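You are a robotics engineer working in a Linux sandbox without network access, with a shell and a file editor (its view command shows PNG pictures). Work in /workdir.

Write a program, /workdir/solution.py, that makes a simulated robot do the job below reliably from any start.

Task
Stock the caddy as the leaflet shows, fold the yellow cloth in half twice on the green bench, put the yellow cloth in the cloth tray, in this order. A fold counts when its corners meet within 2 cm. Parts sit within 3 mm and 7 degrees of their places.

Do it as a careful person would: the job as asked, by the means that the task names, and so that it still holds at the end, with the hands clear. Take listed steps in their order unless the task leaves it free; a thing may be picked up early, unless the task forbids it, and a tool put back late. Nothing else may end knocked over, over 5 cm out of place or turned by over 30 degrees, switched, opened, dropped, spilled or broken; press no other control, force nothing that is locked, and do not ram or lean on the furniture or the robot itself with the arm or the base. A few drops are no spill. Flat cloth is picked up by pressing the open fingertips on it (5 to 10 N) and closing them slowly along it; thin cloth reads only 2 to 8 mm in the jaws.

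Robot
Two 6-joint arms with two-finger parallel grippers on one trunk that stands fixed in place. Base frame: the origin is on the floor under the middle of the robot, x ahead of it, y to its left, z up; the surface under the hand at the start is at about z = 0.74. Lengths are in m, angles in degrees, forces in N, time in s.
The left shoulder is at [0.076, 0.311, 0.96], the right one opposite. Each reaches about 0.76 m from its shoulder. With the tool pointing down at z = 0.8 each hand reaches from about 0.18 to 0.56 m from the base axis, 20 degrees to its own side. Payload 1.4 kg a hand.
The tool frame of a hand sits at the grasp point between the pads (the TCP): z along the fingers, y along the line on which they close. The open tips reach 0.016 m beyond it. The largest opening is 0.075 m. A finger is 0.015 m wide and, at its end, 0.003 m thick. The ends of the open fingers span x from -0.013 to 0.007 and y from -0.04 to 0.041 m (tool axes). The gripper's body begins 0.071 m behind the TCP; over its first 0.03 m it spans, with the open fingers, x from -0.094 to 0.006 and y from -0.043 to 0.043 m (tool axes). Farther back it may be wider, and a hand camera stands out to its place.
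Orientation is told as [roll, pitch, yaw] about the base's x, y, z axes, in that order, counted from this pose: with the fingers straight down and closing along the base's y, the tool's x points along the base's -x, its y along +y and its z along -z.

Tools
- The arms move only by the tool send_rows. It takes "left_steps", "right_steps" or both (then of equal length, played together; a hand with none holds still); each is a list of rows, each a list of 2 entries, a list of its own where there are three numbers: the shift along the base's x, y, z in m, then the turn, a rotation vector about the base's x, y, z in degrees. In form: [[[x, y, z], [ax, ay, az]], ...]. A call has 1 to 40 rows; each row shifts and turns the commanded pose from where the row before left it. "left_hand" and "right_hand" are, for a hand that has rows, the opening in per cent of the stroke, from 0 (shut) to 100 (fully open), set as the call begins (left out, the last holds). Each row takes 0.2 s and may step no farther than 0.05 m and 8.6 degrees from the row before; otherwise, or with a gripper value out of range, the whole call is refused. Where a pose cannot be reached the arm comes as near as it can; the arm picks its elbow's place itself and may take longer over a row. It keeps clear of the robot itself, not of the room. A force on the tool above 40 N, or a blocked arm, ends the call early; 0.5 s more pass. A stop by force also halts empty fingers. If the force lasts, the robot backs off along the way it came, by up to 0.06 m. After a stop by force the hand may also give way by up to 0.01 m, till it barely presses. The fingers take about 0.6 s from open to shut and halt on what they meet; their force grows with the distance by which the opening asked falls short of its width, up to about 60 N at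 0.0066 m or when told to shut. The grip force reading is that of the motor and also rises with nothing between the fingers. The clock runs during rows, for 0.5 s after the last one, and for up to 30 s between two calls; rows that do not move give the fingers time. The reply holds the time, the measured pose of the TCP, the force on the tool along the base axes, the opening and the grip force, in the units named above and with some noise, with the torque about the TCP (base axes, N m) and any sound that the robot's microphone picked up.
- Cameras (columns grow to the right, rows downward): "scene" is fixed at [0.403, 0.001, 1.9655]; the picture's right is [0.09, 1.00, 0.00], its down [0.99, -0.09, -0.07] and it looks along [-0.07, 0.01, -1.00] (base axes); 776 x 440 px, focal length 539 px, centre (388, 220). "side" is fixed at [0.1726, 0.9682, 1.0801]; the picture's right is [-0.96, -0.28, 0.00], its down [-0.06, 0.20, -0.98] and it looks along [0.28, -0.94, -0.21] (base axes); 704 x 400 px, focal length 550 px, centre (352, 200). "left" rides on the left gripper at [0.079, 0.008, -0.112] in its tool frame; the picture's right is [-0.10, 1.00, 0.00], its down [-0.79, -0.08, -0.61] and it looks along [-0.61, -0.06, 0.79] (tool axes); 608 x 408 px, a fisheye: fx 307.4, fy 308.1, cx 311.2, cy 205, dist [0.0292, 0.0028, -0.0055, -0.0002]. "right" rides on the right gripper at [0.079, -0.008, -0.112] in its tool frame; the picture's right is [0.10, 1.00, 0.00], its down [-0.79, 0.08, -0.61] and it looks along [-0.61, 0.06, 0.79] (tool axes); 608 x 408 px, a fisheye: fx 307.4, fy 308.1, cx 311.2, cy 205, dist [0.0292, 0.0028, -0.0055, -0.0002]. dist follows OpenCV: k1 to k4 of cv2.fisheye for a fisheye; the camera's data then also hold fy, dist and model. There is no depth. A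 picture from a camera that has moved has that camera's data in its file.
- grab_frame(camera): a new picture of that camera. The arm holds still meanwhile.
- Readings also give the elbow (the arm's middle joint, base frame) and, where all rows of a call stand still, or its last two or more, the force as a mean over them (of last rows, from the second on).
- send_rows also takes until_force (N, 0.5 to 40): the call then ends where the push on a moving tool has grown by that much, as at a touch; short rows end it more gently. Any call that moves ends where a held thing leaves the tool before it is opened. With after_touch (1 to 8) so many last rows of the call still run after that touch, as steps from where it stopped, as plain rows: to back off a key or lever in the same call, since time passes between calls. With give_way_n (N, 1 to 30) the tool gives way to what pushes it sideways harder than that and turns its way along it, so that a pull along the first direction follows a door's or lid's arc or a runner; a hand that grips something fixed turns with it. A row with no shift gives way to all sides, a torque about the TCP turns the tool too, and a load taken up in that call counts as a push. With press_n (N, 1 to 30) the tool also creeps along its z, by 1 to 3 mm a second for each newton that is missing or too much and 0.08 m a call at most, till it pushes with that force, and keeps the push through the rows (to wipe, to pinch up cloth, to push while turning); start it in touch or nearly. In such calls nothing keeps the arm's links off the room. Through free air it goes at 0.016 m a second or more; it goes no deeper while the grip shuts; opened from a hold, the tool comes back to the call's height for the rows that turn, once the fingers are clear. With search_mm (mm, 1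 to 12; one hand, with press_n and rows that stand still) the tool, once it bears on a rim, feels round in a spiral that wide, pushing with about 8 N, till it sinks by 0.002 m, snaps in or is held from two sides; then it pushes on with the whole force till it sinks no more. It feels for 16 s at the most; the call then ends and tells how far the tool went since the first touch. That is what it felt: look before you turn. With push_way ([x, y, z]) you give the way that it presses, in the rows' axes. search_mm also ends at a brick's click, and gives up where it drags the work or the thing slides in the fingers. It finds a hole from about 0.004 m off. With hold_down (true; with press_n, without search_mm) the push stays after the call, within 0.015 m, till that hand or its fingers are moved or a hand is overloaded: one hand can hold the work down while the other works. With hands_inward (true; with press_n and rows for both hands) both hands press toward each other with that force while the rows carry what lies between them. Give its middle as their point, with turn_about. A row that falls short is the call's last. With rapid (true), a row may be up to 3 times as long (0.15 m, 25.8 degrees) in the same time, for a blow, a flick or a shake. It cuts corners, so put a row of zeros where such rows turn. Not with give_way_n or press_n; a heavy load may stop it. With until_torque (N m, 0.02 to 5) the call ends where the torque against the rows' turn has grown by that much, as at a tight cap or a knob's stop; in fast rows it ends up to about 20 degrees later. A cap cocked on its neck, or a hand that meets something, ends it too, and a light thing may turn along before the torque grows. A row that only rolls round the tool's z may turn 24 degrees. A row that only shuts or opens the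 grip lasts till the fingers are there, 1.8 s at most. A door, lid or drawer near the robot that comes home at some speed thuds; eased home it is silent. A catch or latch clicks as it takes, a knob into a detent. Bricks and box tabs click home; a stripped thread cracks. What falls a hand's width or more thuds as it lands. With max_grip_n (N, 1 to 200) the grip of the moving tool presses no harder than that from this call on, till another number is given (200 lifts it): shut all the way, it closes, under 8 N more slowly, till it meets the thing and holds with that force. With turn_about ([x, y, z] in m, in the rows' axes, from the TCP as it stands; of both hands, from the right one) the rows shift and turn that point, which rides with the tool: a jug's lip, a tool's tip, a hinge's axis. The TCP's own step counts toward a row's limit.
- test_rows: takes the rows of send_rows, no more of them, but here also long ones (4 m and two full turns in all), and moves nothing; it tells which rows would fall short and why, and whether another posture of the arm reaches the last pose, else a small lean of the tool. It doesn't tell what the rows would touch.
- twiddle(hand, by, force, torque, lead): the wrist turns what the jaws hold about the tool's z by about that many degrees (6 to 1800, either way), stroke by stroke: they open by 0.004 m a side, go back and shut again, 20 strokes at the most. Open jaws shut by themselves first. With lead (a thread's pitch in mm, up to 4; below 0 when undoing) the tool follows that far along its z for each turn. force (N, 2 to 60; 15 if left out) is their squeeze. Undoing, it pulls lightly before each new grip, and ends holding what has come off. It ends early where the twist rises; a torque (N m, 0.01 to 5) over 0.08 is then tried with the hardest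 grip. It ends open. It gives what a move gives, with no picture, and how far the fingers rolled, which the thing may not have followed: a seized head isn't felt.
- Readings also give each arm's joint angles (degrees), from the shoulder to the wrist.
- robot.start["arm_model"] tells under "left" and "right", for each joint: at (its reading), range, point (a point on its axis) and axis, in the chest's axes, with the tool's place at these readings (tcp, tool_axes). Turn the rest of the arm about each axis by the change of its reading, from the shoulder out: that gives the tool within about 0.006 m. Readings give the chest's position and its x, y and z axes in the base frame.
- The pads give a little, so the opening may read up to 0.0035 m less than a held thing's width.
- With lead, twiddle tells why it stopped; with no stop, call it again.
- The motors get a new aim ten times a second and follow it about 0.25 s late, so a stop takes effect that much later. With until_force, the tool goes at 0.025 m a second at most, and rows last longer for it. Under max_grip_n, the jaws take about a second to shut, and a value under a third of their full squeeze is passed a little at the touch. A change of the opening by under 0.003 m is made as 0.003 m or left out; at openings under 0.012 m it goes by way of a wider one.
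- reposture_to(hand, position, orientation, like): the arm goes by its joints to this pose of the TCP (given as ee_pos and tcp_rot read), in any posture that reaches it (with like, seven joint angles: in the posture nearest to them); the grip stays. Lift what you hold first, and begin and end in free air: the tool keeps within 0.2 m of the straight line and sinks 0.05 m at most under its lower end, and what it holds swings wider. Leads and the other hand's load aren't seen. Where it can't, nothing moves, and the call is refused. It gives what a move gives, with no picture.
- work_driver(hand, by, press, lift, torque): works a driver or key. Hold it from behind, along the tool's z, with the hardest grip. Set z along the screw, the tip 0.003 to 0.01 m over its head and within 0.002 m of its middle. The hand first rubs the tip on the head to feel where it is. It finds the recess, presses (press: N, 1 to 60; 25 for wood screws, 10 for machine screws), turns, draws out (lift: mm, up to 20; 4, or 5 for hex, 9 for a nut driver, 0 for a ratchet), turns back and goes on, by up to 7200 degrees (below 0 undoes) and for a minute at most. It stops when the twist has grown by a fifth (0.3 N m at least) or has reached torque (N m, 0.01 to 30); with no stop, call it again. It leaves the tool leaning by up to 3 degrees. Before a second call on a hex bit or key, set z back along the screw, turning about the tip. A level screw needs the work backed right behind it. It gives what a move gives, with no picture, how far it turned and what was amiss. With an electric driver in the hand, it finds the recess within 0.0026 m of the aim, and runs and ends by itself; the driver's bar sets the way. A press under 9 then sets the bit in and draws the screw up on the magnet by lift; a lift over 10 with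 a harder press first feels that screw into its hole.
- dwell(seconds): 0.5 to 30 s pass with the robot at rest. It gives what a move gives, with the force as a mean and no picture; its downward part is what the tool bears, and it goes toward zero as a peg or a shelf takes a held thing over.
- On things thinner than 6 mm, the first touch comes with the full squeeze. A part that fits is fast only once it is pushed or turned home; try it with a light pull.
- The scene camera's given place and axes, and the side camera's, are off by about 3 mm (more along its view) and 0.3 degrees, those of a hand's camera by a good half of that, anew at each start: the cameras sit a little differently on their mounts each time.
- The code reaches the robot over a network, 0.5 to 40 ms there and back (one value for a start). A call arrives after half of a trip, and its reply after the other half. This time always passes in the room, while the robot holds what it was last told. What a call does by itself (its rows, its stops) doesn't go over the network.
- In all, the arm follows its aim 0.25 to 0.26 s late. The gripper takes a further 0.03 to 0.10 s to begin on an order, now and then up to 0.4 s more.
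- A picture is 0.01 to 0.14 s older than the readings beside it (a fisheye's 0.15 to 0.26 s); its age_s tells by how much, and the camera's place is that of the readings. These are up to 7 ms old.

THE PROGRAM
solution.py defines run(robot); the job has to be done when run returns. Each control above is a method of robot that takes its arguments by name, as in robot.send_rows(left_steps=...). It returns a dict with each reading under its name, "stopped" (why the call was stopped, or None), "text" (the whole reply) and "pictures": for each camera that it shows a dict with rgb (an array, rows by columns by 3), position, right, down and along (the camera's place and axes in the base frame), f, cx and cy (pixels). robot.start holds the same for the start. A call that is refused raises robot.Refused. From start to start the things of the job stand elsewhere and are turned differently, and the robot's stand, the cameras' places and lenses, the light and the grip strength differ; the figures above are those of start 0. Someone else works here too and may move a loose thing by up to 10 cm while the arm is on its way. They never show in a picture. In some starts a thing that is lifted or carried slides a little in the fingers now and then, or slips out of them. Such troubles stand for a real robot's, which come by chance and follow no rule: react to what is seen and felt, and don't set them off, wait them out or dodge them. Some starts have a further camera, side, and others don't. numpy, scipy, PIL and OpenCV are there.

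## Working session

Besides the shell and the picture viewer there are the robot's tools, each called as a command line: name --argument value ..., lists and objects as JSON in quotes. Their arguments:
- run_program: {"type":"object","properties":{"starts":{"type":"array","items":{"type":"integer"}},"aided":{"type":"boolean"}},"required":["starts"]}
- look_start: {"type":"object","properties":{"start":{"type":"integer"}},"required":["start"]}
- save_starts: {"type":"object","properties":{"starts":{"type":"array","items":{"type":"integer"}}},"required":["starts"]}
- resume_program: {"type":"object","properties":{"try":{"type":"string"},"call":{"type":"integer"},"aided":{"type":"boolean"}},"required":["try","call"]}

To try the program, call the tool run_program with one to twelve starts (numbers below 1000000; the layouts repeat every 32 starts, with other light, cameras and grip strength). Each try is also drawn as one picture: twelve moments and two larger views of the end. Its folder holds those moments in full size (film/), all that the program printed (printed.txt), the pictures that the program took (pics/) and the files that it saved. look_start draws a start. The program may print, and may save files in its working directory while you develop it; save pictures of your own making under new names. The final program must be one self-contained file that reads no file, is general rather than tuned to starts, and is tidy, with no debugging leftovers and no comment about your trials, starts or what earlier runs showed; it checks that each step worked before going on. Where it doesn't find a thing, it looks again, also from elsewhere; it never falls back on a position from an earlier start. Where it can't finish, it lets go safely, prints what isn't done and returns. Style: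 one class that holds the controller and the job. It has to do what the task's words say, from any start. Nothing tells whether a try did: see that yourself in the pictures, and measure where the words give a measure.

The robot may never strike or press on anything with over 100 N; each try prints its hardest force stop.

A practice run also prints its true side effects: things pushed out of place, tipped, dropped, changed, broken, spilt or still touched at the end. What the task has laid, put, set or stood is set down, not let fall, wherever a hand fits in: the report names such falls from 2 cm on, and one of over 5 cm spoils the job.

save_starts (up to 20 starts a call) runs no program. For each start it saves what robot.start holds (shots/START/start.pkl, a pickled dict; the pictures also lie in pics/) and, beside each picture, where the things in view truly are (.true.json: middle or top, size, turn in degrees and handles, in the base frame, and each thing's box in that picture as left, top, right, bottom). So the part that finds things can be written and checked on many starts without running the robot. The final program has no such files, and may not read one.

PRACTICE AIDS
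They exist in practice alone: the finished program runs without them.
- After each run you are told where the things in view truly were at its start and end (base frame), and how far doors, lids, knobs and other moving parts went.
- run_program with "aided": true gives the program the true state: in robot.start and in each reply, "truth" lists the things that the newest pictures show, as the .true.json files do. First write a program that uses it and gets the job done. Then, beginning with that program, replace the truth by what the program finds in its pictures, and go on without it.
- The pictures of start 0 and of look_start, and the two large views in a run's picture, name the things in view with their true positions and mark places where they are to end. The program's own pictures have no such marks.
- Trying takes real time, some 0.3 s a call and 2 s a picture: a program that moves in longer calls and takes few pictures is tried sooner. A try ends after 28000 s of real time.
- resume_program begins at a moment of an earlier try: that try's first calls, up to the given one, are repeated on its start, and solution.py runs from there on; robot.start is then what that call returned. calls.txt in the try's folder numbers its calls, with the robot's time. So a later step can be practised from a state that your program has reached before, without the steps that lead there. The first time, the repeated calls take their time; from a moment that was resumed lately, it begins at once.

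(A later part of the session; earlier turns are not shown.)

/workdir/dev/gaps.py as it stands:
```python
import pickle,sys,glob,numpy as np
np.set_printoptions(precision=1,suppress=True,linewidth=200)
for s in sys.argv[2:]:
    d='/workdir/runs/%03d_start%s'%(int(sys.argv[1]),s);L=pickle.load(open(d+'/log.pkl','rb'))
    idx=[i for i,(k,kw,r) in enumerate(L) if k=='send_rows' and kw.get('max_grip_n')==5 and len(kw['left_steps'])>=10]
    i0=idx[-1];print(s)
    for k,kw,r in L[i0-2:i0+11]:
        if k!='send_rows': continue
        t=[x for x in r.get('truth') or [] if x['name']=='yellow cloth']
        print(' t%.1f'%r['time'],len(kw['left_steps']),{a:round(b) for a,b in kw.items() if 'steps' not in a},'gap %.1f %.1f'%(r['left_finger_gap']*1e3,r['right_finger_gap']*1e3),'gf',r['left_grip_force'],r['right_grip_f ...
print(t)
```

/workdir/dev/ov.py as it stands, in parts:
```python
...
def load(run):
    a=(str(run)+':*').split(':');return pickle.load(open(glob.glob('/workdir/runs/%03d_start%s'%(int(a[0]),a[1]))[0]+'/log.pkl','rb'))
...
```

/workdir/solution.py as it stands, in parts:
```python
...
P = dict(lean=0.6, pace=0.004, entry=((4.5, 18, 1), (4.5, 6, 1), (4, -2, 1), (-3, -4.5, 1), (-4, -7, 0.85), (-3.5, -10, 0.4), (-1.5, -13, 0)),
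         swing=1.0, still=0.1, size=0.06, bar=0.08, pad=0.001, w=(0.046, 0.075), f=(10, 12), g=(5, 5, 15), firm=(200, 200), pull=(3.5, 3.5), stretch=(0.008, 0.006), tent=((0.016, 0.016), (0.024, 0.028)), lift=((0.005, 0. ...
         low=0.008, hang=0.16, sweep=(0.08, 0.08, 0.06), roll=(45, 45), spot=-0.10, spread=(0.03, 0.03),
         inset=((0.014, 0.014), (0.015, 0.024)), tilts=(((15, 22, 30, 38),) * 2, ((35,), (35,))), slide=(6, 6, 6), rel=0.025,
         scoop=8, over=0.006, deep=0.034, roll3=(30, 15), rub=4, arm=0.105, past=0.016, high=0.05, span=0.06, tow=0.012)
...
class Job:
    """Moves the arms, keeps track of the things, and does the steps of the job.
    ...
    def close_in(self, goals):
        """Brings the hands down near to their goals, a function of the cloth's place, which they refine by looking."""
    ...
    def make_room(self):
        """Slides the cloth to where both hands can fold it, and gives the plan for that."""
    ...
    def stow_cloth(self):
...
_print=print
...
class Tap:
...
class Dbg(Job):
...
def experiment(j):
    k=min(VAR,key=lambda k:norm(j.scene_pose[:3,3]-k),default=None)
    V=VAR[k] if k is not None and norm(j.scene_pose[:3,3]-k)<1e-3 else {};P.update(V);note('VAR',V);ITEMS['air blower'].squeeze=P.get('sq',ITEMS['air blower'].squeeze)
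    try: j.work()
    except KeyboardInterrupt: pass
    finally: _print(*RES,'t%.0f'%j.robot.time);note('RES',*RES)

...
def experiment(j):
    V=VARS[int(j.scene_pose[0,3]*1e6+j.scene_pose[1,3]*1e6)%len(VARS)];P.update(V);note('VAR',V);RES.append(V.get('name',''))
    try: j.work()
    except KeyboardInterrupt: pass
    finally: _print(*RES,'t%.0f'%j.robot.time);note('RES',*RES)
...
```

run_program --starts '[513,514,515,519,522,531,541,545,546,547,551,554]' --aided true

```text
start 513: the program ran to its end; ended at 200 s after 97 calls; force stops 0; side effects: none; picture: runs/046_start513/film.png
truly, at the start (base frame, m): caddy middle [0.55, 0.396, 0.757], turned 105.0 degrees; blue tissue pack middle [0.383, 0.228, 0.775], turned 70.0 degrees; red air blower middle [0.35, 0.383, 0.797], turned -12.0 degrees; dropper bottle middle [0.46, 0.213, 0.787], turned -88.0 degrees; purple inspection torch middle [0.347, 0.326, 0.775], turned -138.0 degrees; swab tube middle [0.38, 0.578, 0.779], turned -74.0 degrees; finger cot jar middle [0.376, 0.459, 0.77], turned -136.0 degrees; yellow cloth middle [0.481, 0.053, 0.742], its own corners [[0.337, 0.204, 0.741], [0.331, -0.092, 0.741], [0.626, -0.082, 0.741], [0.632, 0.184, 0.741]], 95% lying open; green bench top [0.63, 0.05, 0.74], turned 90.0 degrees; cloth tray top [0.546, -0.315, 0.744], turned 95.0 degrees
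truly, at the end (base frame, m): caddy middle [0.55, 0.396, 0.757], turned 105.0 degrees; blue tissue pack middle [0.383, 0.228, 0.775], turned 70.0 degrees; red air blower middle [0.35, 0.383, 0.797], turned -12.0 degrees; dropper bottle middle [0.46, 0.213, 0.787], turned -88.0 degrees; purple inspection torch middle [0.347, 0.326, 0.775], turned -138.0 degrees; swab tube middle [0.38, 0.578, 0.779], turned -74.0 degrees; finger cot jar middle [0.376, 0.459, 0.77], turned -136.0 degrees; yellow cloth middle [0.446, -0.014, 0.744], its own corners [[0.528, 0.045, 0.743], [0.531, 0.042, 0.746], [0.525, 0.048, 0.746], [0.525, 0.043, 0.741]], 27% lying open; green bench top [0.63, 0.05, 0.74], turned 90.0 degrees; cloth tray top [0.546, -0.315, 0.744], turned 95.0 degrees
A FOLD2 8 t200

start 514: the program ran to its end; ended at 201 s after 99 calls; force stops 0; side effects: none; picture: runs/046_start514/film.png
truly, at the start (base frame, m): caddy middle [0.548, 0.305, 0.757], turned -89.0 degrees; blue tissue pack middle [0.617, 0.46, 0.775], turned 7.0 degrees; red air blower middle [0.368, 0.268, 0.797], turned -15.0 degrees; dropper bottle middle [0.439, 0.423, 0.787], turned 166.0 degrees; purple inspection torch middle [0.349, 0.333, 0.775], turned 126.0 degrees; swab tube middle [0.441, 0.327, 0.779], turned 150.0 degrees; finger cot jar middle [0.318, 0.428, 0.77], turned 28.0 degrees; yellow cloth middle [0.444, 0.034, 0.742], its own corners [[0.302, 0.188, 0.741], [0.291, -0.108, 0.741], [0.587, -0.103, 0.741], [0.597, 0.163, 0.741]], 94% lying open; green bench top [0.63, 0.05, 0.74], turned 90.0 degrees; cloth tray top [0.417, -0.247, 0.744], turned 113.0 degrees; cloth tray middle [0.417, -0.247, 0.751], turned -67.0 degrees
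truly, at the end (base frame, m): caddy middle [0.548, 0.305, 0.757], turned -89.0 degrees; blue tissue pack middle [0.617, 0.46, 0.775], turned 7.0 degrees; red air blower middle [0.368, 0.268, 0.797], turned -15.0 degrees; dropper bottle middle [0.439, 0.423, 0.787], turned 166.0 degrees; purple inspection torch middle [0.349, 0.333, 0.775], turned 126.0 degrees; swab tube middle [0.441, 0.327, 0.779], turned 150.0 degrees; finger cot jar middle [0.318, 0.428, 0.77], turned 28.0 degrees; yellow cloth middle [0.466, 0.0, 0.744], its own corners [[0.543, 0.063, 0.743], [0.548, 0.06, 0.746], [0.539, 0.068, 0.746], [0.54, 0.062, 0.741]], 27% lying open; green bench top [0.63, 0.05, 0.74], turned 90.0 degrees; cloth tray top [0.417, -0.247, 0.744], turned 113.0 degrees; cloth tray middle [0.417, -0.247, 0.751], turned -67.0 degrees
A FOLD2 12 t201

start 515: the program ran to its end; ended at 175 s after 91 calls; force stops 0; side effects: none; picture: runs/046_start515/film.png
truly, at the start (base frame, m): caddy middle [0.551, 0.327, 0.757], turned 92.0 degrees; blue tissue pack middle [0.369, 0.578, 0.775], turned -3.0 degrees; red air blower middle [0.496, 0.544, 0.797], turned -48.0 degrees; dropper bottle middle [0.377, 0.332, 0.787], turned 12.0 degrees; purple inspection torch middle [0.445, 0.308, 0.775], turned 104.0 degrees; swab tube middle [0.417, 0.39, 0.779], turned 87.0 degrees; finger cot jar middle [0.325, 0.434, 0.77], turned 38.0 degrees; yellow cloth middle [0.471, 0.031, 0.742], its own corners [[0.326, 0.181, 0.741], [0.321, -0.115, 0.741], [0.617, -0.104, 0.741], [0.622, 0.163, 0.741]], 95% lying open; green bench top [0.68, 0.05, 0.74], turned 90.0 degrees; cloth tray top [0.537, -0.242, 0.744], turned 102.0 degrees; cloth tray middle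 [0.537, -0.242, 0.751], turned -78.0 degrees
truly, at the end (base frame, m): caddy middle [0.551, 0.327, 0.757], turned 92.0 degrees; blue tissue pack middle [0.369, 0.578, 0.775], turned -3.0 degrees; red air blower middle [0.496, 0.544, 0.797], turned -48.0 degrees; dropper bottle middle [0.377, 0.332, 0.787], turned 12.0 degrees; purple inspection torch middle [0.445, 0.308, 0.775], turned 104.0 degrees; swab tube middle [0.417, 0.39, 0.779], turned 87.0 degrees; finger cot jar middle [0.325, 0.434, 0.77], turned 38.0 degrees; yellow cloth middle [0.448, 0.001, 0.746], its own corners [[0.537, 0.05, 0.741], [0.538, 0.051, 0.747], [0.513, 0.076, 0.743], [0.495, 0.084, 0.742]], 28% lying open; green bench top [0.68, 0.05, 0.74], turned 90.0 degrees; cloth tray top [0.537, -0.242, 0.744], turned 102.0 degrees
A FOLD2 54 t174

start 519: the program ran to its end; ended at 181 s after 92 calls; force stops 0; side effects: none; picture: runs/046_start519/film.png
truly, at the start (base frame, m): caddy middle [0.574, 0.314, 0.757], turned 98.0 degrees; blue tissue pack middle [0.458, 0.481, 0.775], turned 38.0 degrees; red air blower middle [0.371, 0.548, 0.797], turned 51.0 degrees; dropper bottle middle [0.38, 0.383, 0.787], turned 57.0 degrees; purple inspection torch middle [0.302, 0.396, 0.775], turned -173.0 degrees; swab tube middle [0.286, 0.45, 0.779], turned 27.0 degrees; finger cot jar middle [0.385, 0.454, 0.77], turned -137.0 degrees; yellow cloth middle [0.488, 0.025, 0.742], its own corners [[0.329, 0.161, 0.741], [0.353, -0.134, 0.741], [0.646, -0.095, 0.741], [0.625, 0.171, 0.741]], 95% lying open; green bench top [0.63, 0.05, 0.74], turned 90.0 degrees; cloth tray top [0.421, -0.315, 0.744], turned 101.0 degrees; cloth tray middle [0.421, -0.315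, 0.751], turned -79.0 degrees
truly, at the end (base frame, m): caddy middle [0.574, 0.314, 0.757], turned 98.0 degrees; blue tissue pack middle [0.458, 0.481, 0.775], turned 38.0 degrees; red air blower middle [0.371, 0.548, 0.797], turned 51.0 degrees; dropper bottle middle [0.38, 0.383, 0.787], turned 57.0 degrees; purple inspection torch middle [0.302, 0.396, 0.775], turned -173.0 degrees; swab tube middle [0.286, 0.45, 0.779], turned 27.0 degrees; finger cot jar middle [0.385, 0.454, 0.77], turned -137.0 degrees; yellow cloth middle [0.464, -0.028, 0.744], its own corners [[0.55, 0.024, 0.743], [0.553, 0.021, 0.745], [0.548, 0.028, 0.746], [0.546, 0.023, 0.741]], 27% lying open; green bench top [0.63, 0.05, 0.74], turned 90.0 degrees; cloth tray top [0.421, -0.315, 0.744], turned 101.0 degrees; cloth tray middle [0.421, -0.315, 0.751], turned -79.0 degrees
A FOLD2 8 t181

start 522: the program ran to its end; ended at 210 s after 98 calls; force stops 0; side effects: none; picture: runs/046_start522/film.png
truly, at the start (base frame, m): caddy middle [0.67, 0.238, 0.757], turned 75.0 degrees; blue tissue pack middle [0.498, 0.405, 0.775], turned -140.0 degrees; red air blower middle [0.507, 0.227, 0.797], turned 137.0 degrees; dropper bottle middle [0.409, 0.38, 0.787], turned 135.0 degrees; purple inspection torch middle [0.526, 0.155, 0.775], turned -29.0 degrees; swab tube middle [0.462, 0.164, 0.779], turned -123.0 degrees; finger cot jar middle [0.405, 0.234, 0.77], turned 8.0 degrees; yellow cloth middle [0.601, -0.083, 0.742], its own corners [[0.459, 0.07, 0.741], [0.449, -0.226, 0.741], [0.744, -0.221, 0.741], [0.754, 0.046, 0.741]], 94% lying open; green bench top [0.73, -0.05, 0.74], turned 90.0 degrees; cloth tray top [0.573, -0.418, 0.744], turned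 97.0 degrees
truly, at the end (base frame, m): caddy middle [0.67, 0.238, 0.757], turned 75.0 degrees; blue tissue pack middle [0.498, 0.405, 0.775], turned -140.0 degrees; red air blower middle [0.507, 0.227, 0.797], turned 137.0 degrees; dropper bottle middle [0.409, 0.38, 0.787], turned 135.0 degrees; purple inspection torch middle [0.526, 0.155, 0.775], turned -29.0 degrees; swab tube middle [0.462, 0.164, 0.779], turned -123.0 degrees; finger cot jar middle [0.405, 0.234, 0.77], turned 8.0 degrees; yellow cloth middle [0.445, -0.057, 0.744], its own corners [[0.522, 0.004, 0.743], [0.52, 0.012, 0.744], [0.517, 0.017, 0.746], [0.515, 0.004, 0.741]], 27% lying open; green bench top [0.73, -0.05, 0.74], turned 90.0 degrees; cloth tray top [0.573, -0.418, 0.744], turned 97.0 degrees; cloth tray middle [0.573, -0.418, 0.751], turned -83.0 degrees
A FOLD2 14 t210

start 531: the program ran to its end; ended at 211 s after 98 calls; force stops 0; side effects: none; picture: runs/046_start531/film.png
truly, at the start (base frame, m): caddy middle [0.698, 0.357, 0.757], turned -88.0 degrees; blue tissue pack middle [0.523, 0.411, 0.775], turned -113.0 degrees; red air blower middle [0.42, 0.367, 0.797], turned 42.0 degrees; dropper bottle middle [0.451, 0.276, 0.787], turned -1.0 degrees; purple inspection torch middle [0.411, 0.49, 0.775], turned 164.0 degrees; swab tube middle [0.499, 0.317, 0.779], turned 59.0 degrees; finger cot jar middle [0.585, 0.282, 0.77], turned 53.0 degrees; yellow cloth middle [0.593, 0.027, 0.742], its own corners [[0.424, 0.15, 0.741], [0.471, -0.142, 0.741], [0.76, -0.08, 0.741], [0.718, 0.183, 0.741]], 95% lying open; green bench top [0.73, 0.05, 0.74], turned 90.0 degrees; cloth tray top [0.532, -0.315, 0.744], turned 75.0 degrees;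 cloth tray middle [0.532, -0.315, 0.751], turned -105.0 degrees
truly, at the end (base frame, m): caddy middle [0.698, 0.357, 0.757], turned -88.0 degrees; blue tissue pack middle [0.523, 0.411, 0.775], turned -113.0 degrees; red air blower middle [0.42, 0.367, 0.797], turned 42.0 degrees; dropper bottle middle [0.451, 0.276, 0.787], turned -1.0 degrees; purple inspection torch middle [0.411, 0.49, 0.775], turned 164.0 degrees; swab tube middle [0.499, 0.317, 0.779], turned 59.0 degrees; finger cot jar middle [0.585, 0.282, 0.77], turned 53.0 degrees; yellow cloth middle [0.472, -0.024, 0.744], its own corners [[0.558, 0.028, 0.743], [0.562, 0.022, 0.745], [0.557, 0.029, 0.746], [0.553, 0.028, 0.741]], 27% lying open; green bench top [0.73, 0.05, 0.74], turned 90.0 degrees; cloth tray top [0.532, -0.315, 0.744], turned 75.0 degrees; cloth tray middle [0.532, -0.315, 0.751], turned -105.0 degrees
A FOLD2 11 t211

start 541: the program ran to its end; ended at 182 s after 92 calls; force stops 0; side effects: none; picture: runs/046_start541/film.png
truly, at the start (base frame, m): caddy middle [0.535, 0.373, 0.757], turned -53.0 degrees; blue tissue pack middle [0.345, 0.459, 0.775], turned 62.0 degrees; red air blower middle [0.509, 0.14, 0.797], turned 52.0 degrees; dropper bottle middle [0.343, 0.284, 0.787], turned 119.0 degrees; purple inspection torch middle [0.33, 0.197, 0.775], turned -144.0 degrees; swab tube middle [0.423, 0.214, 0.779], turned 150.0 degrees; finger cot jar middle [0.249, 0.204, 0.77], turned 116.0 degrees; yellow cloth middle [0.425, -0.063, 0.742], its own corners [[0.256, 0.06, 0.741], [0.303, -0.232, 0.741], [0.592, -0.171, 0.741], [0.551, 0.093, 0.741]], 95% lying open; green bench top [0.63, -0.05, 0.74], turned 90.0 degrees; cloth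 tray top [0.536, -0.376, 0.744], turned 111.0 degrees
truly, at the end (base frame, m): caddy middle [0.535, 0.373, 0.757], turned -53.0 degrees; blue tissue pack middle [0.345, 0.459, 0.775], turned 62.0 degrees; red air blower middle [0.509, 0.14, 0.797], turned 52.0 degrees; dropper bottle middle [0.343, 0.284, 0.787], turned 119.0 degrees; purple inspection torch middle [0.33, 0.197, 0.775], turned -144.0 degrees; swab tube middle [0.423, 0.214, 0.779], turned 150.0 degrees; finger cot jar middle [0.249, 0.204, 0.77], turned 116.0 degrees; yellow cloth middle [0.464, -0.032, 0.744], its own corners [[0.555, 0.011, 0.743], [0.554, 0.015, 0.744], [0.554, 0.014, 0.746], [0.548, 0.012, 0.741]], 27% lying open; green bench top [0.63, -0.05, 0.74], turned 90.0 degrees; cloth tray top [0.536, -0.376, 0.744], turned 111.0 degrees; cloth tray middle [0.536, -0.376, 0.751], turned -69.0 degrees
A FOLD2 8 t182

start 545: the program ran to its end; ended at 204 s after 98 calls; force stops 0; side effects: none; picture: runs/046_start545/film.png
truly, at the start (base frame, m): caddy middle [0.55, 0.396, 0.757], turned 105.0 degrees; blue tissue pack middle [0.383, 0.228, 0.775], turned 70.0 degrees; red air blower middle [0.351, 0.383, 0.797], turned -12.0 degrees; dropper bottle middle [0.46, 0.213, 0.787], turned -88.0 degrees; purple inspection torch middle [0.347, 0.325, 0.775], turned -138.0 degrees; swab tube middle [0.38, 0.578, 0.779], turned -74.0 degrees; finger cot jar middle [0.376, 0.459, 0.77], turned -136.0 degrees; yellow cloth middle [0.481, 0.053, 0.742], its own corners [[0.337, 0.204, 0.741], [0.331, -0.092, 0.741], [0.626, -0.083, 0.741], [0.632, 0.184, 0.741]], 95% lying open; green bench top [0.63, 0.05, 0.74], turned 90.0 degrees; cloth tray top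 [0.546, -0.315, 0.744], turned 95.0 degrees
truly, at the end (base frame, m): caddy middle [0.55, 0.396, 0.757], turned 105.0 degrees; blue tissue pack middle [0.383, 0.228, 0.775], turned 70.0 degrees; red air blower middle [0.351, 0.383, 0.797], turned -12.0 degrees; dropper bottle middle [0.46, 0.213, 0.787], turned -88.0 degrees; purple inspection torch middle [0.347, 0.325, 0.775], turned -138.0 degrees; swab tube middle [0.38, 0.578, 0.779], turned -74.0 degrees; finger cot jar middle [0.376, 0.459, 0.77], turned -136.0 degrees; yellow cloth middle [0.453, -0.014, 0.744], its own corners [[0.534, 0.047, 0.743], [0.537, 0.043, 0.745], [0.531, 0.049, 0.746], [0.529, 0.045, 0.741]], 27% lying open; green bench top [0.63, 0.05, 0.74], turned 90.0 degrees; cloth tray top [0.546, -0.315, 0.744], turned 95.0 degrees
A FOLD2 9 t204

start 546: the program ran to its end; ended at 177 s after 92 calls; force stops 0; side effects: none; picture: runs/046_start546/film.png
truly, at the start (base frame, m): caddy middle [0.548, 0.305, 0.757], turned -89.0 degrees; blue tissue pack middle [0.617, 0.46, 0.775], turned 7.0 degrees; red air blower middle [0.368, 0.268, 0.797], turned -15.0 degrees; dropper bottle middle [0.439, 0.423, 0.787], turned 166.0 degrees; purple inspection torch middle [0.349, 0.333, 0.775], turned 126.0 degrees; swab tube middle [0.441, 0.327, 0.779], turned 150.0 degrees; finger cot jar middle [0.318, 0.428, 0.77], turned 28.0 degrees; yellow cloth middle [0.444, 0.034, 0.742], its own corners [[0.302, 0.188, 0.741], [0.291, -0.108, 0.741], [0.587, -0.103, 0.741], [0.597, 0.163, 0.741]], 94% lying open; green bench top [0.63, 0.05, 0.74], turned 90.0 degrees; cloth tray top [0.417, -0.247, 0.744], turned 113.0 degrees; cloth tray middle [0.417, -0.247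, 0.751], turned -67.0 degrees
truly, at the end (base frame, m): caddy middle [0.548, 0.305, 0.757], turned -89.0 degrees; blue tissue pack middle [0.617, 0.46, 0.775], turned 7.0 degrees; red air blower middle [0.368, 0.268, 0.797], turned -15.0 degrees; dropper bottle middle [0.439, 0.423, 0.787], turned 166.0 degrees; purple inspection torch middle [0.349, 0.333, 0.775], turned 126.0 degrees; swab tube middle [0.441, 0.327, 0.779], turned 150.0 degrees; finger cot jar middle [0.318, 0.428, 0.77], turned 28.0 degrees; yellow cloth middle [0.445, 0.001, 0.744], its own corners [[0.523, 0.063, 0.743], [0.523, 0.068, 0.745], [0.521, 0.066, 0.746], [0.515, 0.066, 0.741]], 26% lying open; green bench top [0.63, 0.05, 0.74], turned 90.0 degrees; cloth tray top [0.417, -0.249, 0.744], turned 113.0 degrees; cloth tray middle [0.417, -0.249, 0.751], turned -67.0 degrees
A FOLD2 9 t177

start 547: the program ran to its end; ended at 175 s after 91 calls; force stops 0; side effects: none; picture: runs/046_start547/film.png
truly, at the start (base frame, m): caddy middle [0.551, 0.327, 0.757], turned 92.0 degrees; blue tissue pack middle [0.369, 0.579, 0.775], turned -3.0 degrees; red air blower middle [0.496, 0.544, 0.797], turned -48.0 degrees; dropper bottle middle [0.377, 0.333, 0.787], turned 12.0 degrees; purple inspection torch middle [0.444, 0.308, 0.775], turned 104.0 degrees; swab tube middle [0.417, 0.39, 0.779], turned 87.0 degrees; finger cot jar middle [0.325, 0.434, 0.77], turned 38.0 degrees; yellow cloth middle [0.471, 0.031, 0.742], its own corners [[0.326, 0.182, 0.741], [0.321, -0.114, 0.741], [0.617, -0.104, 0.741], [0.622, 0.163, 0.741]], 95% lying open; green bench top [0.68, 0.05, 0.74], turned 90.0 degrees; cloth tray top [0.537, -0.241, 0.744], turned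 102.0 degrees; cloth tray middle [0.537, -0.241, 0.751], turned -78.0 degrees
truly, at the end (base frame, m): caddy middle [0.551, 0.327, 0.757], turned 92.0 degrees; blue tissue pack middle [0.369, 0.579, 0.775], turned -3.0 degrees; red air blower middle [0.496, 0.544, 0.797], turned -48.0 degrees; dropper bottle middle [0.377, 0.333, 0.787], turned 12.0 degrees; purple inspection torch middle [0.444, 0.308, 0.775], turned 104.0 degrees; swab tube middle [0.417, 0.39, 0.779], turned 87.0 degrees; finger cot jar middle [0.325, 0.434, 0.77], turned 38.0 degrees; yellow cloth middle [0.449, -0.004, 0.744], its own corners [[0.526, 0.061, 0.743], [0.53, 0.055, 0.745], [0.522, 0.062, 0.746], [0.524, 0.06, 0.741]], 26% lying open; green bench top [0.68, 0.05, 0.74], turned 90.0 degrees; cloth tray top [0.537, -0.241, 0.744], turned 102.0 degrees
A FOLD2 10 t175

start 551: the program ran to its end; ended at 182 s after 92 calls; force stops 0; side effects: none; picture: runs/046_start551/film.png
truly, at the start (base frame, m): caddy middle [0.574, 0.314, 0.757], turned 98.0 degrees; blue tissue pack middle [0.458, 0.481, 0.775], turned 38.0 degrees; red air blower middle [0.37, 0.548, 0.797], turned 51.0 degrees; dropper bottle middle [0.379, 0.383, 0.787], turned 57.0 degrees; purple inspection torch middle [0.302, 0.396, 0.775], turned -173.0 degrees; swab tube middle [0.286, 0.45, 0.779], turned 27.0 degrees; finger cot jar middle [0.385, 0.454, 0.77], turned -137.0 degrees; yellow cloth middle [0.488, 0.025, 0.742], its own corners [[0.329, 0.161, 0.741], [0.353, -0.134, 0.741], [0.646, -0.095, 0.741], [0.625, 0.171, 0.741]], 95% lying open; green bench top [0.63, 0.05, 0.74], turned 90.0 degrees; cloth tray top [0.421, -0.314, 0.744], turned 101.0 degrees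; cloth tray middle [0.421, -0.314, 0.751], turned -79.0 degrees
truly, at the end (base frame, m): caddy middle [0.574, 0.314, 0.757], turned 98.0 degrees; blue tissue pack middle [0.458, 0.481, 0.775], turned 38.0 degrees; red air blower middle [0.37, 0.548, 0.797], turned 51.0 degrees; dropper bottle middle [0.379, 0.383, 0.787], turned 57.0 degrees; purple inspection torch middle [0.302, 0.396, 0.775], turned -173.0 degrees; swab tube middle [0.286, 0.45, 0.779], turned 27.0 degrees; finger cot jar middle [0.385, 0.454, 0.77], turned -137.0 degrees; yellow cloth middle [0.456, -0.028, 0.745], its own corners [[0.544, 0.003, 0.742], [0.552, 0.016, 0.742], [0.551, 0.019, 0.744], [0.539, 0.002, 0.741]], 27% lying open; green bench top [0.63, 0.05, 0.74], turned 90.0 degrees; cloth tray top [0.421, -0.314, 0.744], turned 101.0 degrees; cloth tray middle [0.421, -0.314, 0.751], turned -79.0 degrees
A FOLD2 21 t182

start 554: the program ran to its end; ended at 205 s after 98 calls; force stops 0; side effects: none; picture: runs/046_start554/film.png
truly, at the start (base frame, m): caddy middle [0.67, 0.238, 0.757], turned 75.0 degrees; blue tissue pack middle [0.498, 0.405, 0.775], turned -140.0 degrees; red air blower middle [0.507, 0.227, 0.797], turned 137.0 degrees; dropper bottle middle [0.409, 0.38, 0.787], turned 135.0 degrees; purple inspection torch middle [0.526, 0.155, 0.775], turned -29.0 degrees; swab tube middle [0.462, 0.164, 0.779], turned -123.0 degrees; finger cot jar middle [0.405, 0.234, 0.77], turned 8.0 degrees; yellow cloth middle [0.601, -0.083, 0.742], its own corners [[0.459, 0.07, 0.741], [0.449, -0.226, 0.741], [0.744, -0.221, 0.741], [0.754, 0.046, 0.741]], 94% lying open; green bench top [0.73, -0.05, 0.74], turned 90.0 degrees; cloth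 tray top [0.573, -0.418, 0.744], turned 97.0 degrees
truly, at the end (base frame, m): caddy middle [0.67, 0.238, 0.757], turned 75.0 degrees; blue tissue pack middle [0.498, 0.405, 0.775], turned -140.0 degrees; red air blower middle [0.507, 0.227, 0.797], turned 137.0 degrees; dropper bottle middle [0.409, 0.38, 0.787], turned 135.0 degrees; purple inspection torch middle [0.526, 0.155, 0.775], turned -29.0 degrees; swab tube middle [0.462, 0.164, 0.779], turned -123.0 degrees; finger cot jar middle [0.405, 0.234, 0.77], turned 8.0 degrees; yellow cloth middle [0.454, -0.043, 0.744], its own corners [[0.528, 0.025, 0.743], [0.541, 0.011, 0.743], [0.528, 0.023, 0.746], [0.52, 0.026, 0.741]], 27% lying open; green bench top [0.73, -0.05, 0.74], turned 90.0 degrees; cloth tray top [0.573, -0.418, 0.744], turned 97.0 degrees; cloth tray middle [0.573, -0.418, 0.751], turned -83.0 degrees
A FOLD2 25 t205
```

```bash
cd /workdir/dev; python tab6.py 46
```

```text
046:513 A    t 15 11 ( 0 -1) e 15 11 ( 0 -0) s 16 14 ( 0  0) p 16 14 (-1  0) z [15 15 14 24] g 5.5 3.0 F   3,  2   6, -0  -1,  5 =8
046:514 A    t 16 15 ( 0  0) e 17 14 (-1  1) s 17 15 ( 0 -1) p 17 15 ( 0 -1) z [18 18 18 30] g 3.6 2.8 F   3,  1   8, -1  -2,  6 =12
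046:515 A    t 15 14 ( 0 -1) e 15 14 ( 1 -1) s 31 18 (-15 -9) p 31 18 (-15 -9) z [35  2  5 36] g 2.3 2.6 F  44,-31  45,-30  18, -7 =54
046:519 A    t 16 13 ( 0  0) e 14 13 ( 0  1) s 15 16 (-1  1) p 15 16 (-1  1) z [22 21 22 30] g 3.3 3.0 F   4,  2   7, -0   1,  5 =8
046:522 A    t 12 15 (-1 -1) e 12 15 ( 0 -1) s 16 19 (-1 -5) p 16 19 (-2 -6) z [17 17 25 35] g 2.2 2.9 F   7,  1   4,  8   1, 13 =14
046:531 A    t 13 20 ( 1 -3) e 10 19 ( 1 -2) s 11 21 (-1 -1) p 11 21 (-1  0) z [16 15 18 26] g 2.7 2.7 F   5,  1  10, -3   4,  2 =11
046:541 A    t 16 13 ( 0 -1) e 16 13 ( 0 -1) s 20 13 ( 0  1) p 20 13 ( 0  1) z [19 22 30 34] g 2.6 2.9 F   7,  1   5,  5   5,  4 =8
046:545 A    t 15 17 ( 1 -3) e 10 15 ( 0 -2) s 13 16 ( 0  1) p 13 16 ( 0  1) z [18 19 18 29] g 2.9 2.2 F   5,  3   8, -1   1,  4 =9
046:546 A    t 15 16 ( 2  0) e 15 16 ( 2  0) s 14 18 ( 2  1) p 14 18 ( 2  1) z [19 17 21 25] g 3.5 2.9 F   8, -3   8,  2   6,  0 =9
046:547 A    t 18 10 (-1  1) e 17 10 ( 0  1) s 13 15 ( 1  1) p 13 15 ( 1  1) z [19 20 18 29] g 3.2 2.9 F   2,  1   6, -4  -2,  2 =10
046:551 A    t 13 17 ( 1  1) e 13 17 ( 2  1) s 12 17 ( 1  1) p 12 17 ( 1  1) z [16 16 20 26] g 3.6 3.4 F   5,  2   9, 17   8, 19 =21
046:554 A    t 12 15 ( 1  0) e 12 15 ( 1  0) s 14 16 ( 0  0) p 14 16 ( 0  0) z [20 18  9 28] g 2.7 4.9 F   8, -0  22,-14   8, -2 =25
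```

```bash
cd /workdir/dev; cat pv4.py; for s in 513 514 515 519 522 531 541 545 546 547 551 554; do echo $s $(grep -h RELIEF ../runs/046_start$s/log.txt | tail -1) $(grep -h 'CLOTH touch' ../runs/046_start$s/log.txt | tail -1 | sed 's/.*\]\] l/l/') $(grep -h '^F1' ../runs/046_start$s/log.txt | tail -1); done; python gaps.py 46 515 554 513 | cut -c1-170; grep -A14 'CLOTH pinched' ../runs/046_start551/log.txt | tail -12 | cut -c1-200
```

```text
# python pv4.py hand tag "run:start ..." [box] : zoomed pictures at a stage of fold 2
from ov import *
import re
ims=[];hand,tags=sys.argv[1],sys.argv[2].split();x0,y0,x1,y1=eval(sys.argv[4]) if len(sys.argv)>4 else (264,105,364,195)
cols=int(sys.argv[5]) if len(sys.argv)>5 else 3;k_=1280/cols/(x1-x0)
for run in sys.argv[3].split():
    a,b=run.split(':');a=int(a);T=open('/workdir/runs/%03d_start%s/log.txt'%(a,b)).read();T2=T[:T.index('CLOTH FOLD2')] if 'CLOTH FOLD2' in T else T;log=load(run)
    res=re.search(r'S FOLD2.*\] (\d+) top',T)
    for tag in tags:
      n1=int(re.findall(r'\[(\d+) \d+\] CLOTH '+tag,T2)[-1]);n=0
      for k,kw,r in log:
        if k not in('state','start'): n+=1
        if k=='grab_frame' and n in(n1-1,n1) and kw['camera']==hand:
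            im=cv2.resize(r['pictures'][hand]['rgb'][y0:y1,x0:x1],None,fx=k_,fy=k_,interpolation=cv2.INTER_CUBIC);im=np.ascontiguousarray((255*(im/255.)**.55).astype(np.uint8))
            cv2.putText(im,'%s %s =%s'%(run,tag,res and res.group(1)),(3,14),0,.5,(255,0,0),1);ims.append(im)
geo.save(geo.grid(ims,cols),'a')
513 [83 172] RELIEF 6.4 5.3 l [437, 12, 742] roll -0.2 d [-140, 159, 158, -140] r [427, -90, 743] roll 0.1 d [142, -157, -156, 142] top 0.753 F1 [-2, 1, -1] [-2, 1, -2]
514 [84 170] RELIEF 5.1 7.1 l [447, 78, 742] roll -0.2 d [-146, 152, 150, -148] r [435, -30, 743] roll 0.4 d [147, -152, -150, 148] top 0.752 F1 [-4, 3, -1] [-1, 3, -2]
515 [77 147] RELIEF 5.9 7.4 l [445, 97, 742] roll -0.2 d [-143, 156, 154, -144] r [436, -10, 740] roll 0.3 d [142, -156, -154, 143] top 0.747 F1 [-3, 1, -1] [-1, 2, -2]
519 [77 149] RELIEF 5.8 6.8 l [440, 52, 743] roll -0.2 d [-149, 149, 148, -150] r [413, -51, 742] roll 0.4 d [148, -149, -148, 150] top 0.747 F1 [-1, 2, -1] [0, 1, -2]
522 [84 183] RELIEF 5.6 4.9 l [484, -46, 742] roll -0.4 d [-152, 145, 145, -153] r [475, -158, 743] roll 0.3 d [153, -144, -144, 154] top 0.749 F1 [-1, 0, -1] [-2, 2, -2]
531 [83 178] RELIEF 4.7 6.0 l [507, 64, 741] roll 0.2 d [-139, 159, 156, -142] r [478, -41, 743] roll 0.2 d [139, -159, -156, 142] top 0.748 F1 [-4, 3, -1] [-3, 2, -2]
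541 [77 149] RELIEF 6.0 4.3 l [415, -9, 741] roll -0.4 d [-140, 159, 158, -141] r [385, -112, 741] roll 0.6 d [140, -159, -158, 141] top 0.753 F1 [-3, 1, -1] [-2, 1, -2]
545 [84 176] RELIEF 6.9 8.1 l [441, 16, 742] roll -0.1 d [-140, 158, 157, -141] r [428, -92, 742] roll 0.0 d [141, -158, -156, 142] top 0.754 F1 [-3, 2, -1] [-4, 1, -2]
546 [78 150] RELIEF 6.7 6.2 l [443, 76, 743] roll -0.4 d [-146, 153, 153, -145] r [438, -30, 744] roll 0.3 d [147, -152, -152, 146] top 0.749 F1 [0, -1, -2] [-3, 0, -2]
547 [77 147] RELIEF 5.4 6.1 l [446, 96, 743] roll -0.6 d [-141, 158, 155, -142] r [435, -13, 739] roll 0.4 d [140, -159, -156, 141] top 0.748 F1 [-2, 2, -1] [0, 2, -2]
551 [77 150] RELIEF 6.2 6.6 l [439, 52, 744] roll 0.1 d [-151, 146, 146, -150] r [413, -52, 744] roll 0.3 d [151, -146, -147, 149] top 0.748 F1 [0, 0, -2] [-2, 0, -2]
554 [84 178] RELIEF 5.7 4.2 l [493, -7, 743] roll -0.0 d [-153, 145, 142, -155] r [483, -116, 743] roll 0.3 d [152, -146, -143, 154] top 0.747 F1 [-2, 3, -1] [-2, 3, -2]
515
 t139.3 14 {} gap 45.9 46.2 gf 0.1 0.0 Fz 15.9 14.7 z 14.7 23.0 top 0.747 None
 t141.1 6 {} gap 45.9 46.5 gf 0.1 0.0 Fz 15.5 13.2 z 14.8 21.7 top 0.747 None
 t145.8 12 {'max_grip_n': 5, 'left_hand': 27, 'right_hand': 36} gap 19.1 25.7 gf 2.8 1.6 Fz 14.8 13.9 z 14.5 21.6 top 0.757 None
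 t147.4 5 {} gap 18.8 25.4 gf 0.6 0.1 Fz -1.1 -1.2 z 18.8 28.1 top 0.758 None
 t150.2 5 {'max_grip_n': 5, 'left_hand': 0, 'right_hand': 0} gap 3.3 4.6 gf 6.2 8.1 Fz -0.5 1.0 z 20.6 29.1 top 0.766 None
 t151.1 2 {'max_grip_n': 200, 'left_hand': 0, 'right_hand': 0} gap 2.3 2.6 gf 55.9 56.1 Fz 0.6 -0.4 z 20.6 29.0 top 0.767 None
 t152.4 3 {} gap 2.3 2.6 gf 56.2 56.1 Fz -1.8 -1.4 z 26.1 35.9 top 0.77 None
 t154.5 8 {} gap 2.3 2.6 gf 55.3 55.9 Fz -2.9 -1.0 z 170.3 177.6 top 0.914 None
 t157.3 11 {} gap 2.3 2.6 gf 55.5 55.6 Fz 0.0 0.8 z 168.9 183.2 top 0.912 None
 t162.6 24 {} gap 2.0 2.6 gf 56.0 56.1 Fz 1.8 3.0 z 19.6 38.2 top 0.768 None
 t163.8 3 {} gap 2.0 2.6 gf 55.7 55.8 Fz 1.4 2.2 z 18.4 36.6 top 0.768 None
554
 t169.8 14 {} gap 45.5 45.7 gf 0.1 0.1 Fz 15.7 17.1 z 13.9 15.4 top 0.747 None
 t171.3 5 {} gap 45.5 45.7 gf 0.0 0.0 Fz 14.7 15.8 z 13.5 15.3 top 0.747 None
 t176.1 12 {'max_grip_n': 5, 'left_hand': 27, 'right_hand': 36} gap 19.3 25.9 gf 2.0 1.8 Fz 14.9 15.5 z 13.6 15.4 top 0.762 None
 t177.6 5 {} gap 18.9 25.7 gf 0.0 0.3 Fz 0.5 -1.5 z 17.5 19.0 top 0.76 None
 t180.3 5 {'max_grip_n': 5, 'left_hand': 0, 'right_hand': 0} gap 3.8 4.9 gf 6.0 8.9 Fz 0.2 0.0 z 18.1 20.2 top 0.762 None
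 t181.2 2 {'max_grip_n': 200, 'left_hand': 0, 'right_hand': 0} gap 2.7 4.9 gf 54.3 8.7 Fz -0.6 0.1 z 18.2 20.2 top 0.763 None
 t182.4 3 {} gap 2.7 4.9 gf 54.5 8.8 Fz -1.2 -1.0 z 23.9 26.7 top 0.766 None
 t184.7 9 {} gap 2.7 4.9 gf 53.6 9.0 Fz -1.4 -1.7 z 164.4 170.9 top 0.909 None
 t187.6 12 {} gap 2.3 4.7 gf 53.8 7.9 Fz 1.6 0.8 z 161.3 167.2 top 0.908 None
 t193.1 25 {} gap 2.3 4.7 gf 53.7 8.7 Fz 3.5 2.5 z 10.9 14.2 top 0.762 None
 t194.2 3 {} gap 2.3 4.7 gf 53.9 8.9 Fz 1.1 0.9 z 10.6 13.5 top 0.761 None
513
 t164.1 13 {} gap 45.8 45.5 gf 0.1 0.0 Fz 14.5 15.5 z 23.6 14.0 top 0.753 None
 t165.8 6 {} gap 45.8 45.5 gf 0.0 0.8 Fz 14.8 16.5 z 22.3 13.5 top 0.753 None
 t170.5 12 {'max_grip_n': 5, 'left_hand': 27, 'right_hand': 36} gap 20.2 26.2 gf 2.0 1.8 Fz 15.3 16.1 z 22.4 13.5 top 0.757 None
 t172.1 5 {} gap 20.0 26.0 gf 0.0 0.0 Fz -0.5 -1.1 z 28.9 16.7 top 0.758 None
 t175.2 5 {'max_grip_n': 5, 'left_hand': 0, 'right_hand': 0} gap 5.5 5.1 gf 5.3 7.2 Fz 0.5 0.2 z 29.2 17.9 top 0.758 None
 t176.2 2 {'max_grip_n': 200, 'left_hand': 0, 'right_hand': 0} gap 5.5 3.0 gf 4.9 50.6 Fz -0.2 0.1 z 29.3 18.0 top 0.758 None
 t177.4 3 {} gap 5.5 3.0 gf 5.2 51.3 Fz -1.7 -0.9 z 34.8 25.5 top 0.765 None
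 t179.7 9 {} gap 5.5 3.0 gf 5.4 51.6 Fz -1.5 -2.4 z 176.8 170.6 top 0.91 None
 t182.5 11 {} gap 3.5 3.0 gf 51.2 50.7 Fz 1.9 1.4 z 183.1 168.3 top 0.912 None
 t187.8 24 {} gap 3.5 3.0 gf 51.8 50.7 Fz 2.9 1.2 z 42.3 12.7 top 0.761 None
 t189.0 3 {} gap 3.5 3.0 gf 51.4 51.2 Fz 3.4 2.1 z 41.9 12.5 top 0.76 None
[{'name': 'yellow cloth', 'centre': [0.447, -0.014, 0.744], 'corners': [[0.366, -0.073, 0.757], [0.503, -0.102, 0.741], [0.53, 0.043, 0.746], [0.386, 0.062, 0.759]], 'top
[62 122] CLOTH survey [[294, 99, 741], [583, 31, 741], [583, 29, 743], [294, 99, 743]] top 0.744
--
[81 154] CLOTH pinched [[305, 85, 741], [567, 39, 741], [568, 37, 743], [305, 84, 743]] l [437, 49, 746] roll 0.4 d [-137, 129, 130, -137] r [414, -52, 748] roll -0.1 d [138, -128, -129, 137] top 0.76
[84 160] CLOTH lifted [[604, -13, 756], [613, -6, 760], [625, -7, 766], [601, -16, 756]] top 0.91
[86 167] CLOTH laid [[541, 5, 742], [549, 18, 743], [548, 21, 745], [537, 4, 741]] top 0.767
[92 182] look scene 2.4s cad 0.84/0.81/0.6; tra 0.78/0.76/0.8; tis 0.88/0.87/0.3; dro 0.94/0.90/0.4; air 0.98/0.95/0.4; fin 0.89/0.85/0.2; swa 0.90/0.89/0.2; ins 0.86/0.83/0.8
[92 182] SIGHT scene 8 [410.5  63.9] [368.  -84.5] [ 511.1 -125. ] [556.8  16.7]
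[92 182] SPANS [151.2 148.8]
PRINT Done: fold the cloth in half twice.
[92 182] CLOTH FOLD2 [[544, 3, 742], [552, 16, 742], [551, 19, 744], [539, 2, 741]] top 0.766
  S FOLD2 [[7, 0, 0], [-8, 3, 0], [-10, 1, 2], [10, -4, -1]] 21 top 0.766
RES A FOLD2 21
```

```bash
cd /workdir/dev; OMP_NUM_THREADS=1 timeout 200 python pv4.py left pinched "46:515 46:554 46:522 46:513 46:519 46:541" "(244,95,384,205)"
```

```text
(no output)
```

View /workdir/v/a.png

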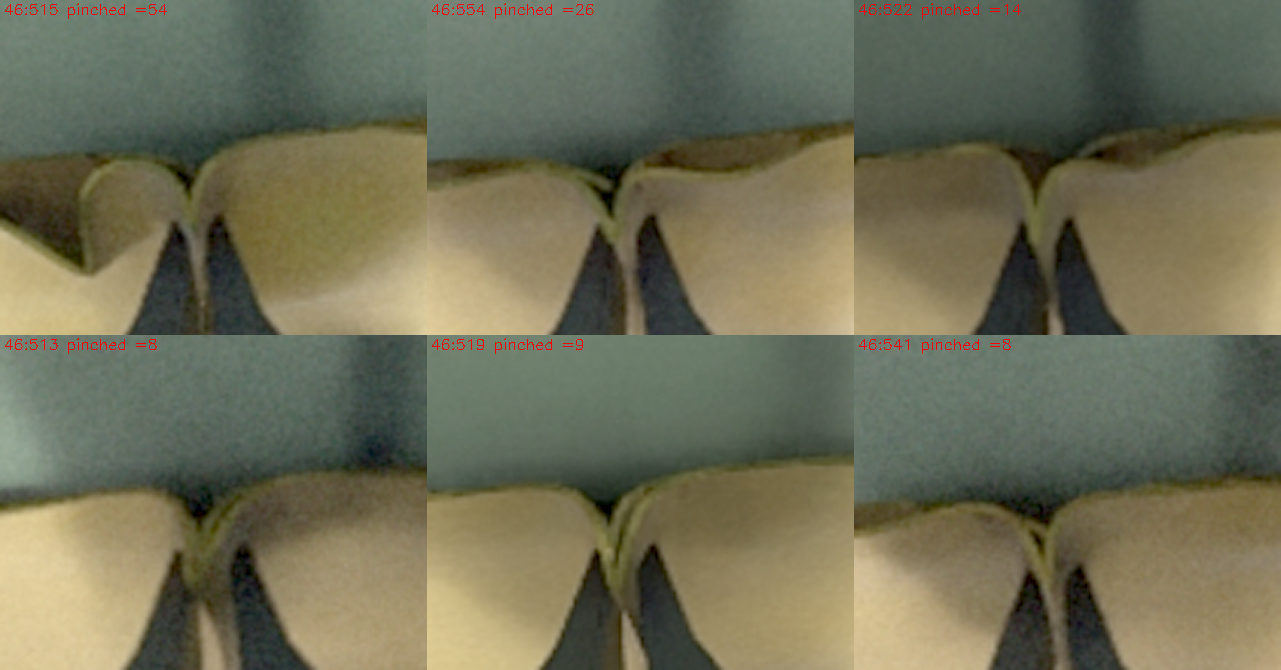

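```bash
cd /workdir/dev; cat fake.py | head -40; cat ../runs/046_start554/calls.txt | sed -n 70,100p | cut -c1-150; ls ../runs/046_start554
```

```text
# dry run with a fake robot: catches slips of the pen only
import sys,geo,numpy as np
exec(open('../solution.py').read())
class Fake:
    class Refused(Exception): pass
    def __init__(s,i):
        s.start=geo.load(i);s.T={h:read_tool(s.start,h) for h in HANDS};s.g=dict.fromkeys(HANDS,.075);s.t=0
        s.m={h:inv(s.T[h])@camera_pose(s.start['pictures'][h]) for h in HANDS};s.truth=[dict(v,name=k) for k,v in geo.truth(i).items()]
    def reply(s,**k):
        r=dict(stopped=None,text='',time=s.t,truth=s.truth,**k)
        for h in HANDS:
            T=forward(h,inverse(h,s.T[h]));r[h+'_ee_pos']=T[:3,3];r[h+'_tcp_rot']=Rotation.from_matrix(T[:3,:3]@FINGERS_DOWN).as_euler('xyz',degrees=True);r[h+'_finger_gap']=s.g[h];r[h+'_ft_force']=[0,0,0];r[h+'_grip_force']=0
        return r
    def send_rows(s,**k):
        assert set(k)<={'left_steps','right_steps','left_hand','right_hand','max_grip_n','until_force','press_n','search_mm','push_way'},k
        assert len({len(k[h+'_steps']) for h in HANDS if h+'_steps' in k})==1
        for h in HANDS:
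            for d,w in k.get(h+'_steps',[]):
                assert norm(d)<=.05 and norm(w)<=8.6,(d,w)
                s.T[h]=pose(s.T[h][:3,3]+d,turn(np.array(w)*DEG)@s.T[h][:3,:3])
            if h+'_hand' in k: assert 0<=k[h+'_hand']<=100;s.g[h]=max(getattr(s,'least',.004),k[h+'_hand']*.00075)
        s.t+=.5+.2*len(k.get('left_steps') or k['right_steps']);return s.reply()
    def reposture_to(s,hand,position,orientation): s.T[hand]=pose(position,Rotation.from_euler('xyz',orientation,degrees=True).as_matrix()@FINGERS_DOWN);return s.reply()
    def dwell(s,seconds): s.t+=seconds;return s.reply()
    def grab_frame(s,camera):
        p=dict(s.start['pictures'][camera])
        if camera in HANDS:
            E=forward(camera,inverse(camera,s.T[camera]))@s.m[camera];p.update(position=E[:3,3],right=E[:3,0],down=E[:3,1],along=E[:3,2],rgb=p['rgb']*0+60)
        return s.reply(pictures={camera:p})
if __name__=='__main__':
    if 'Dbg' in globals():
        def sv(s):
            s.look_from_above();a,b=((.148,.148),(.148,.072),(.072,.072))[s.folds]
            f=pose((.44,-.03,TABLE),rot_z(s.cloth_yaw)) if s.ground==TABLE else pose(s.frame('tray')[:3,3],rot_z(s.cloth_yaw))
            if s.folds==2 and s.ground==TABLE and hasattr(s,'slid'): f=pose(s.slid[:3,3],rot_z(s.cloth_yaw))
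            s.place_cloth(apply(f,[(-a,-b,0),(a,-b,0),(a,b,0),(-a,b,0)]),.01);return s.corners()
        Dbg.survey_cloth=sv
        def sl(s,p):
            Job.slide_cloth(s,p)
            if s.folds==2: s.slid=p.end
70 152.7 s send_rows
71 161.4 s send_rows
72 162.9 s send_rows
73 162.9 s grab_frame
74 163.0 s grab_frame
75 164.7 s send_rows
76 164.7 s grab_frame
77 164.9 s grab_frame
78 166.2 s send_rows
79 166.2 s grab_frame
80 166.3 s grab_frame
81 169.8 s send_rows
82 171.3 s send_rows
83 176.1 s send_rows
84 177.6 s send_rows
85 180.3 s send_rows
86 181.2 s send_rows
87 181.2 s grab_frame
88 181.2 s grab_frame
89 182.4 s send_rows
90 184.7 s send_rows
91 187.6 s send_rows
92 193.1 s send_rows
93 194.2 s send_rows
94 195.5 s send_rows
95 197.1 s send_rows
96 198.8 s send_rows
97 204.7 s send_rows
98 204.7 s grab_frame
calls.txt
film
film.png
log.pkl
log.txt
pics
printed.txt
solution.py
```

```bash
cd /workdir/dev; mkdir -p st; cat > mkstate.py <<'E'
# python mkstate.py RUN START : replays a try and keeps the job's state before the pinch of fold 2 and after it
import sys,pickle,os,types
run_,st=int(sys.argv[1]),sys.argv[2];d='/workdir/runs/%03d_start%s'%(run_,st)
REC=pickle.load(open(d+'/log.pkl','rb'));START=REC[0][2];REC=[x for x in REC[1:] if x[0]!='state']
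exec(open(d+'/solution.py').read())
class Re:
    class Refused(Exception): pass
    start=START;i=0
    def __getattr__(s,k):
        def f(**kw):
            x=REC[s.i];s.i+=1;assert x[0]==k,(s.i,k,x[0]);return x[2]
        return f
def plain(x):
    if isinstance(x,Bag): return ('BAG',plain(vars(x)))
    if isinstance(x,dict): return {k:plain(v) for k,v in x.items()}
    if callable(x): return None
    return x
def dump(j,tag):
    S={k:v for k,v in vars(j).items() if k not in('robot','view','overview','notes')};S['truth']=j.robot.truth
    pickle.dump(plain(S),open('/workdir/dev/st/%d_%s_%s.pkl'%(run_,st,tag),'wb'));_print(run_,st,tag,'call',j.robot.n)
def mr(s): s.plan=Job.make_room(s);return s.plan
def ci(s,g):
    Job.close_in(s,g)
    if s.folds==1: dump(s,'pinch')
def stw(s):
    dump(s,'folded')
    if P.get('stop'): raise KeyboardInterrupt
    Job.stow_cloth(s)
Dbg.make_room=mr;Dbg.close_in=ci;Dbg.stow_cloth=stw
experiment(Dbg(Tap(Re())))
E
(OMP_NUM_THREADS=1 timeout 500 python mkstate.py 46 554 & OMP_NUM_THREADS=1 timeout 500 python mkstate.py 46 515; wait) 2>&1 | tail; ls -la st; grep -n "class Bag\|Bag =" ../src/*.py
```

```text
46 515 pinch call 73
46 515 folded call 91
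A t174
46 554 pinch call 80
46 554 folded call 98
A t205
total 552
drwxr-xr-x 2 agent agent   4096 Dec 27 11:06 .
drwxr-xr-x 4 agent agent   4096 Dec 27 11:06 ..
-rw-r--r-- 1 agent agent 137855 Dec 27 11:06 46_515_folded.pkl
-rw-r--r-- 1 agent agent 137855 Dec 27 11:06 46_515_pinch.pkl
-rw-r--r-- 1 agent agent 137509 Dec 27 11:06 46_554_folded.pkl
-rw-r--r-- 1 agent agent 137509 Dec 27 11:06 46_554_pinch.pkl
```

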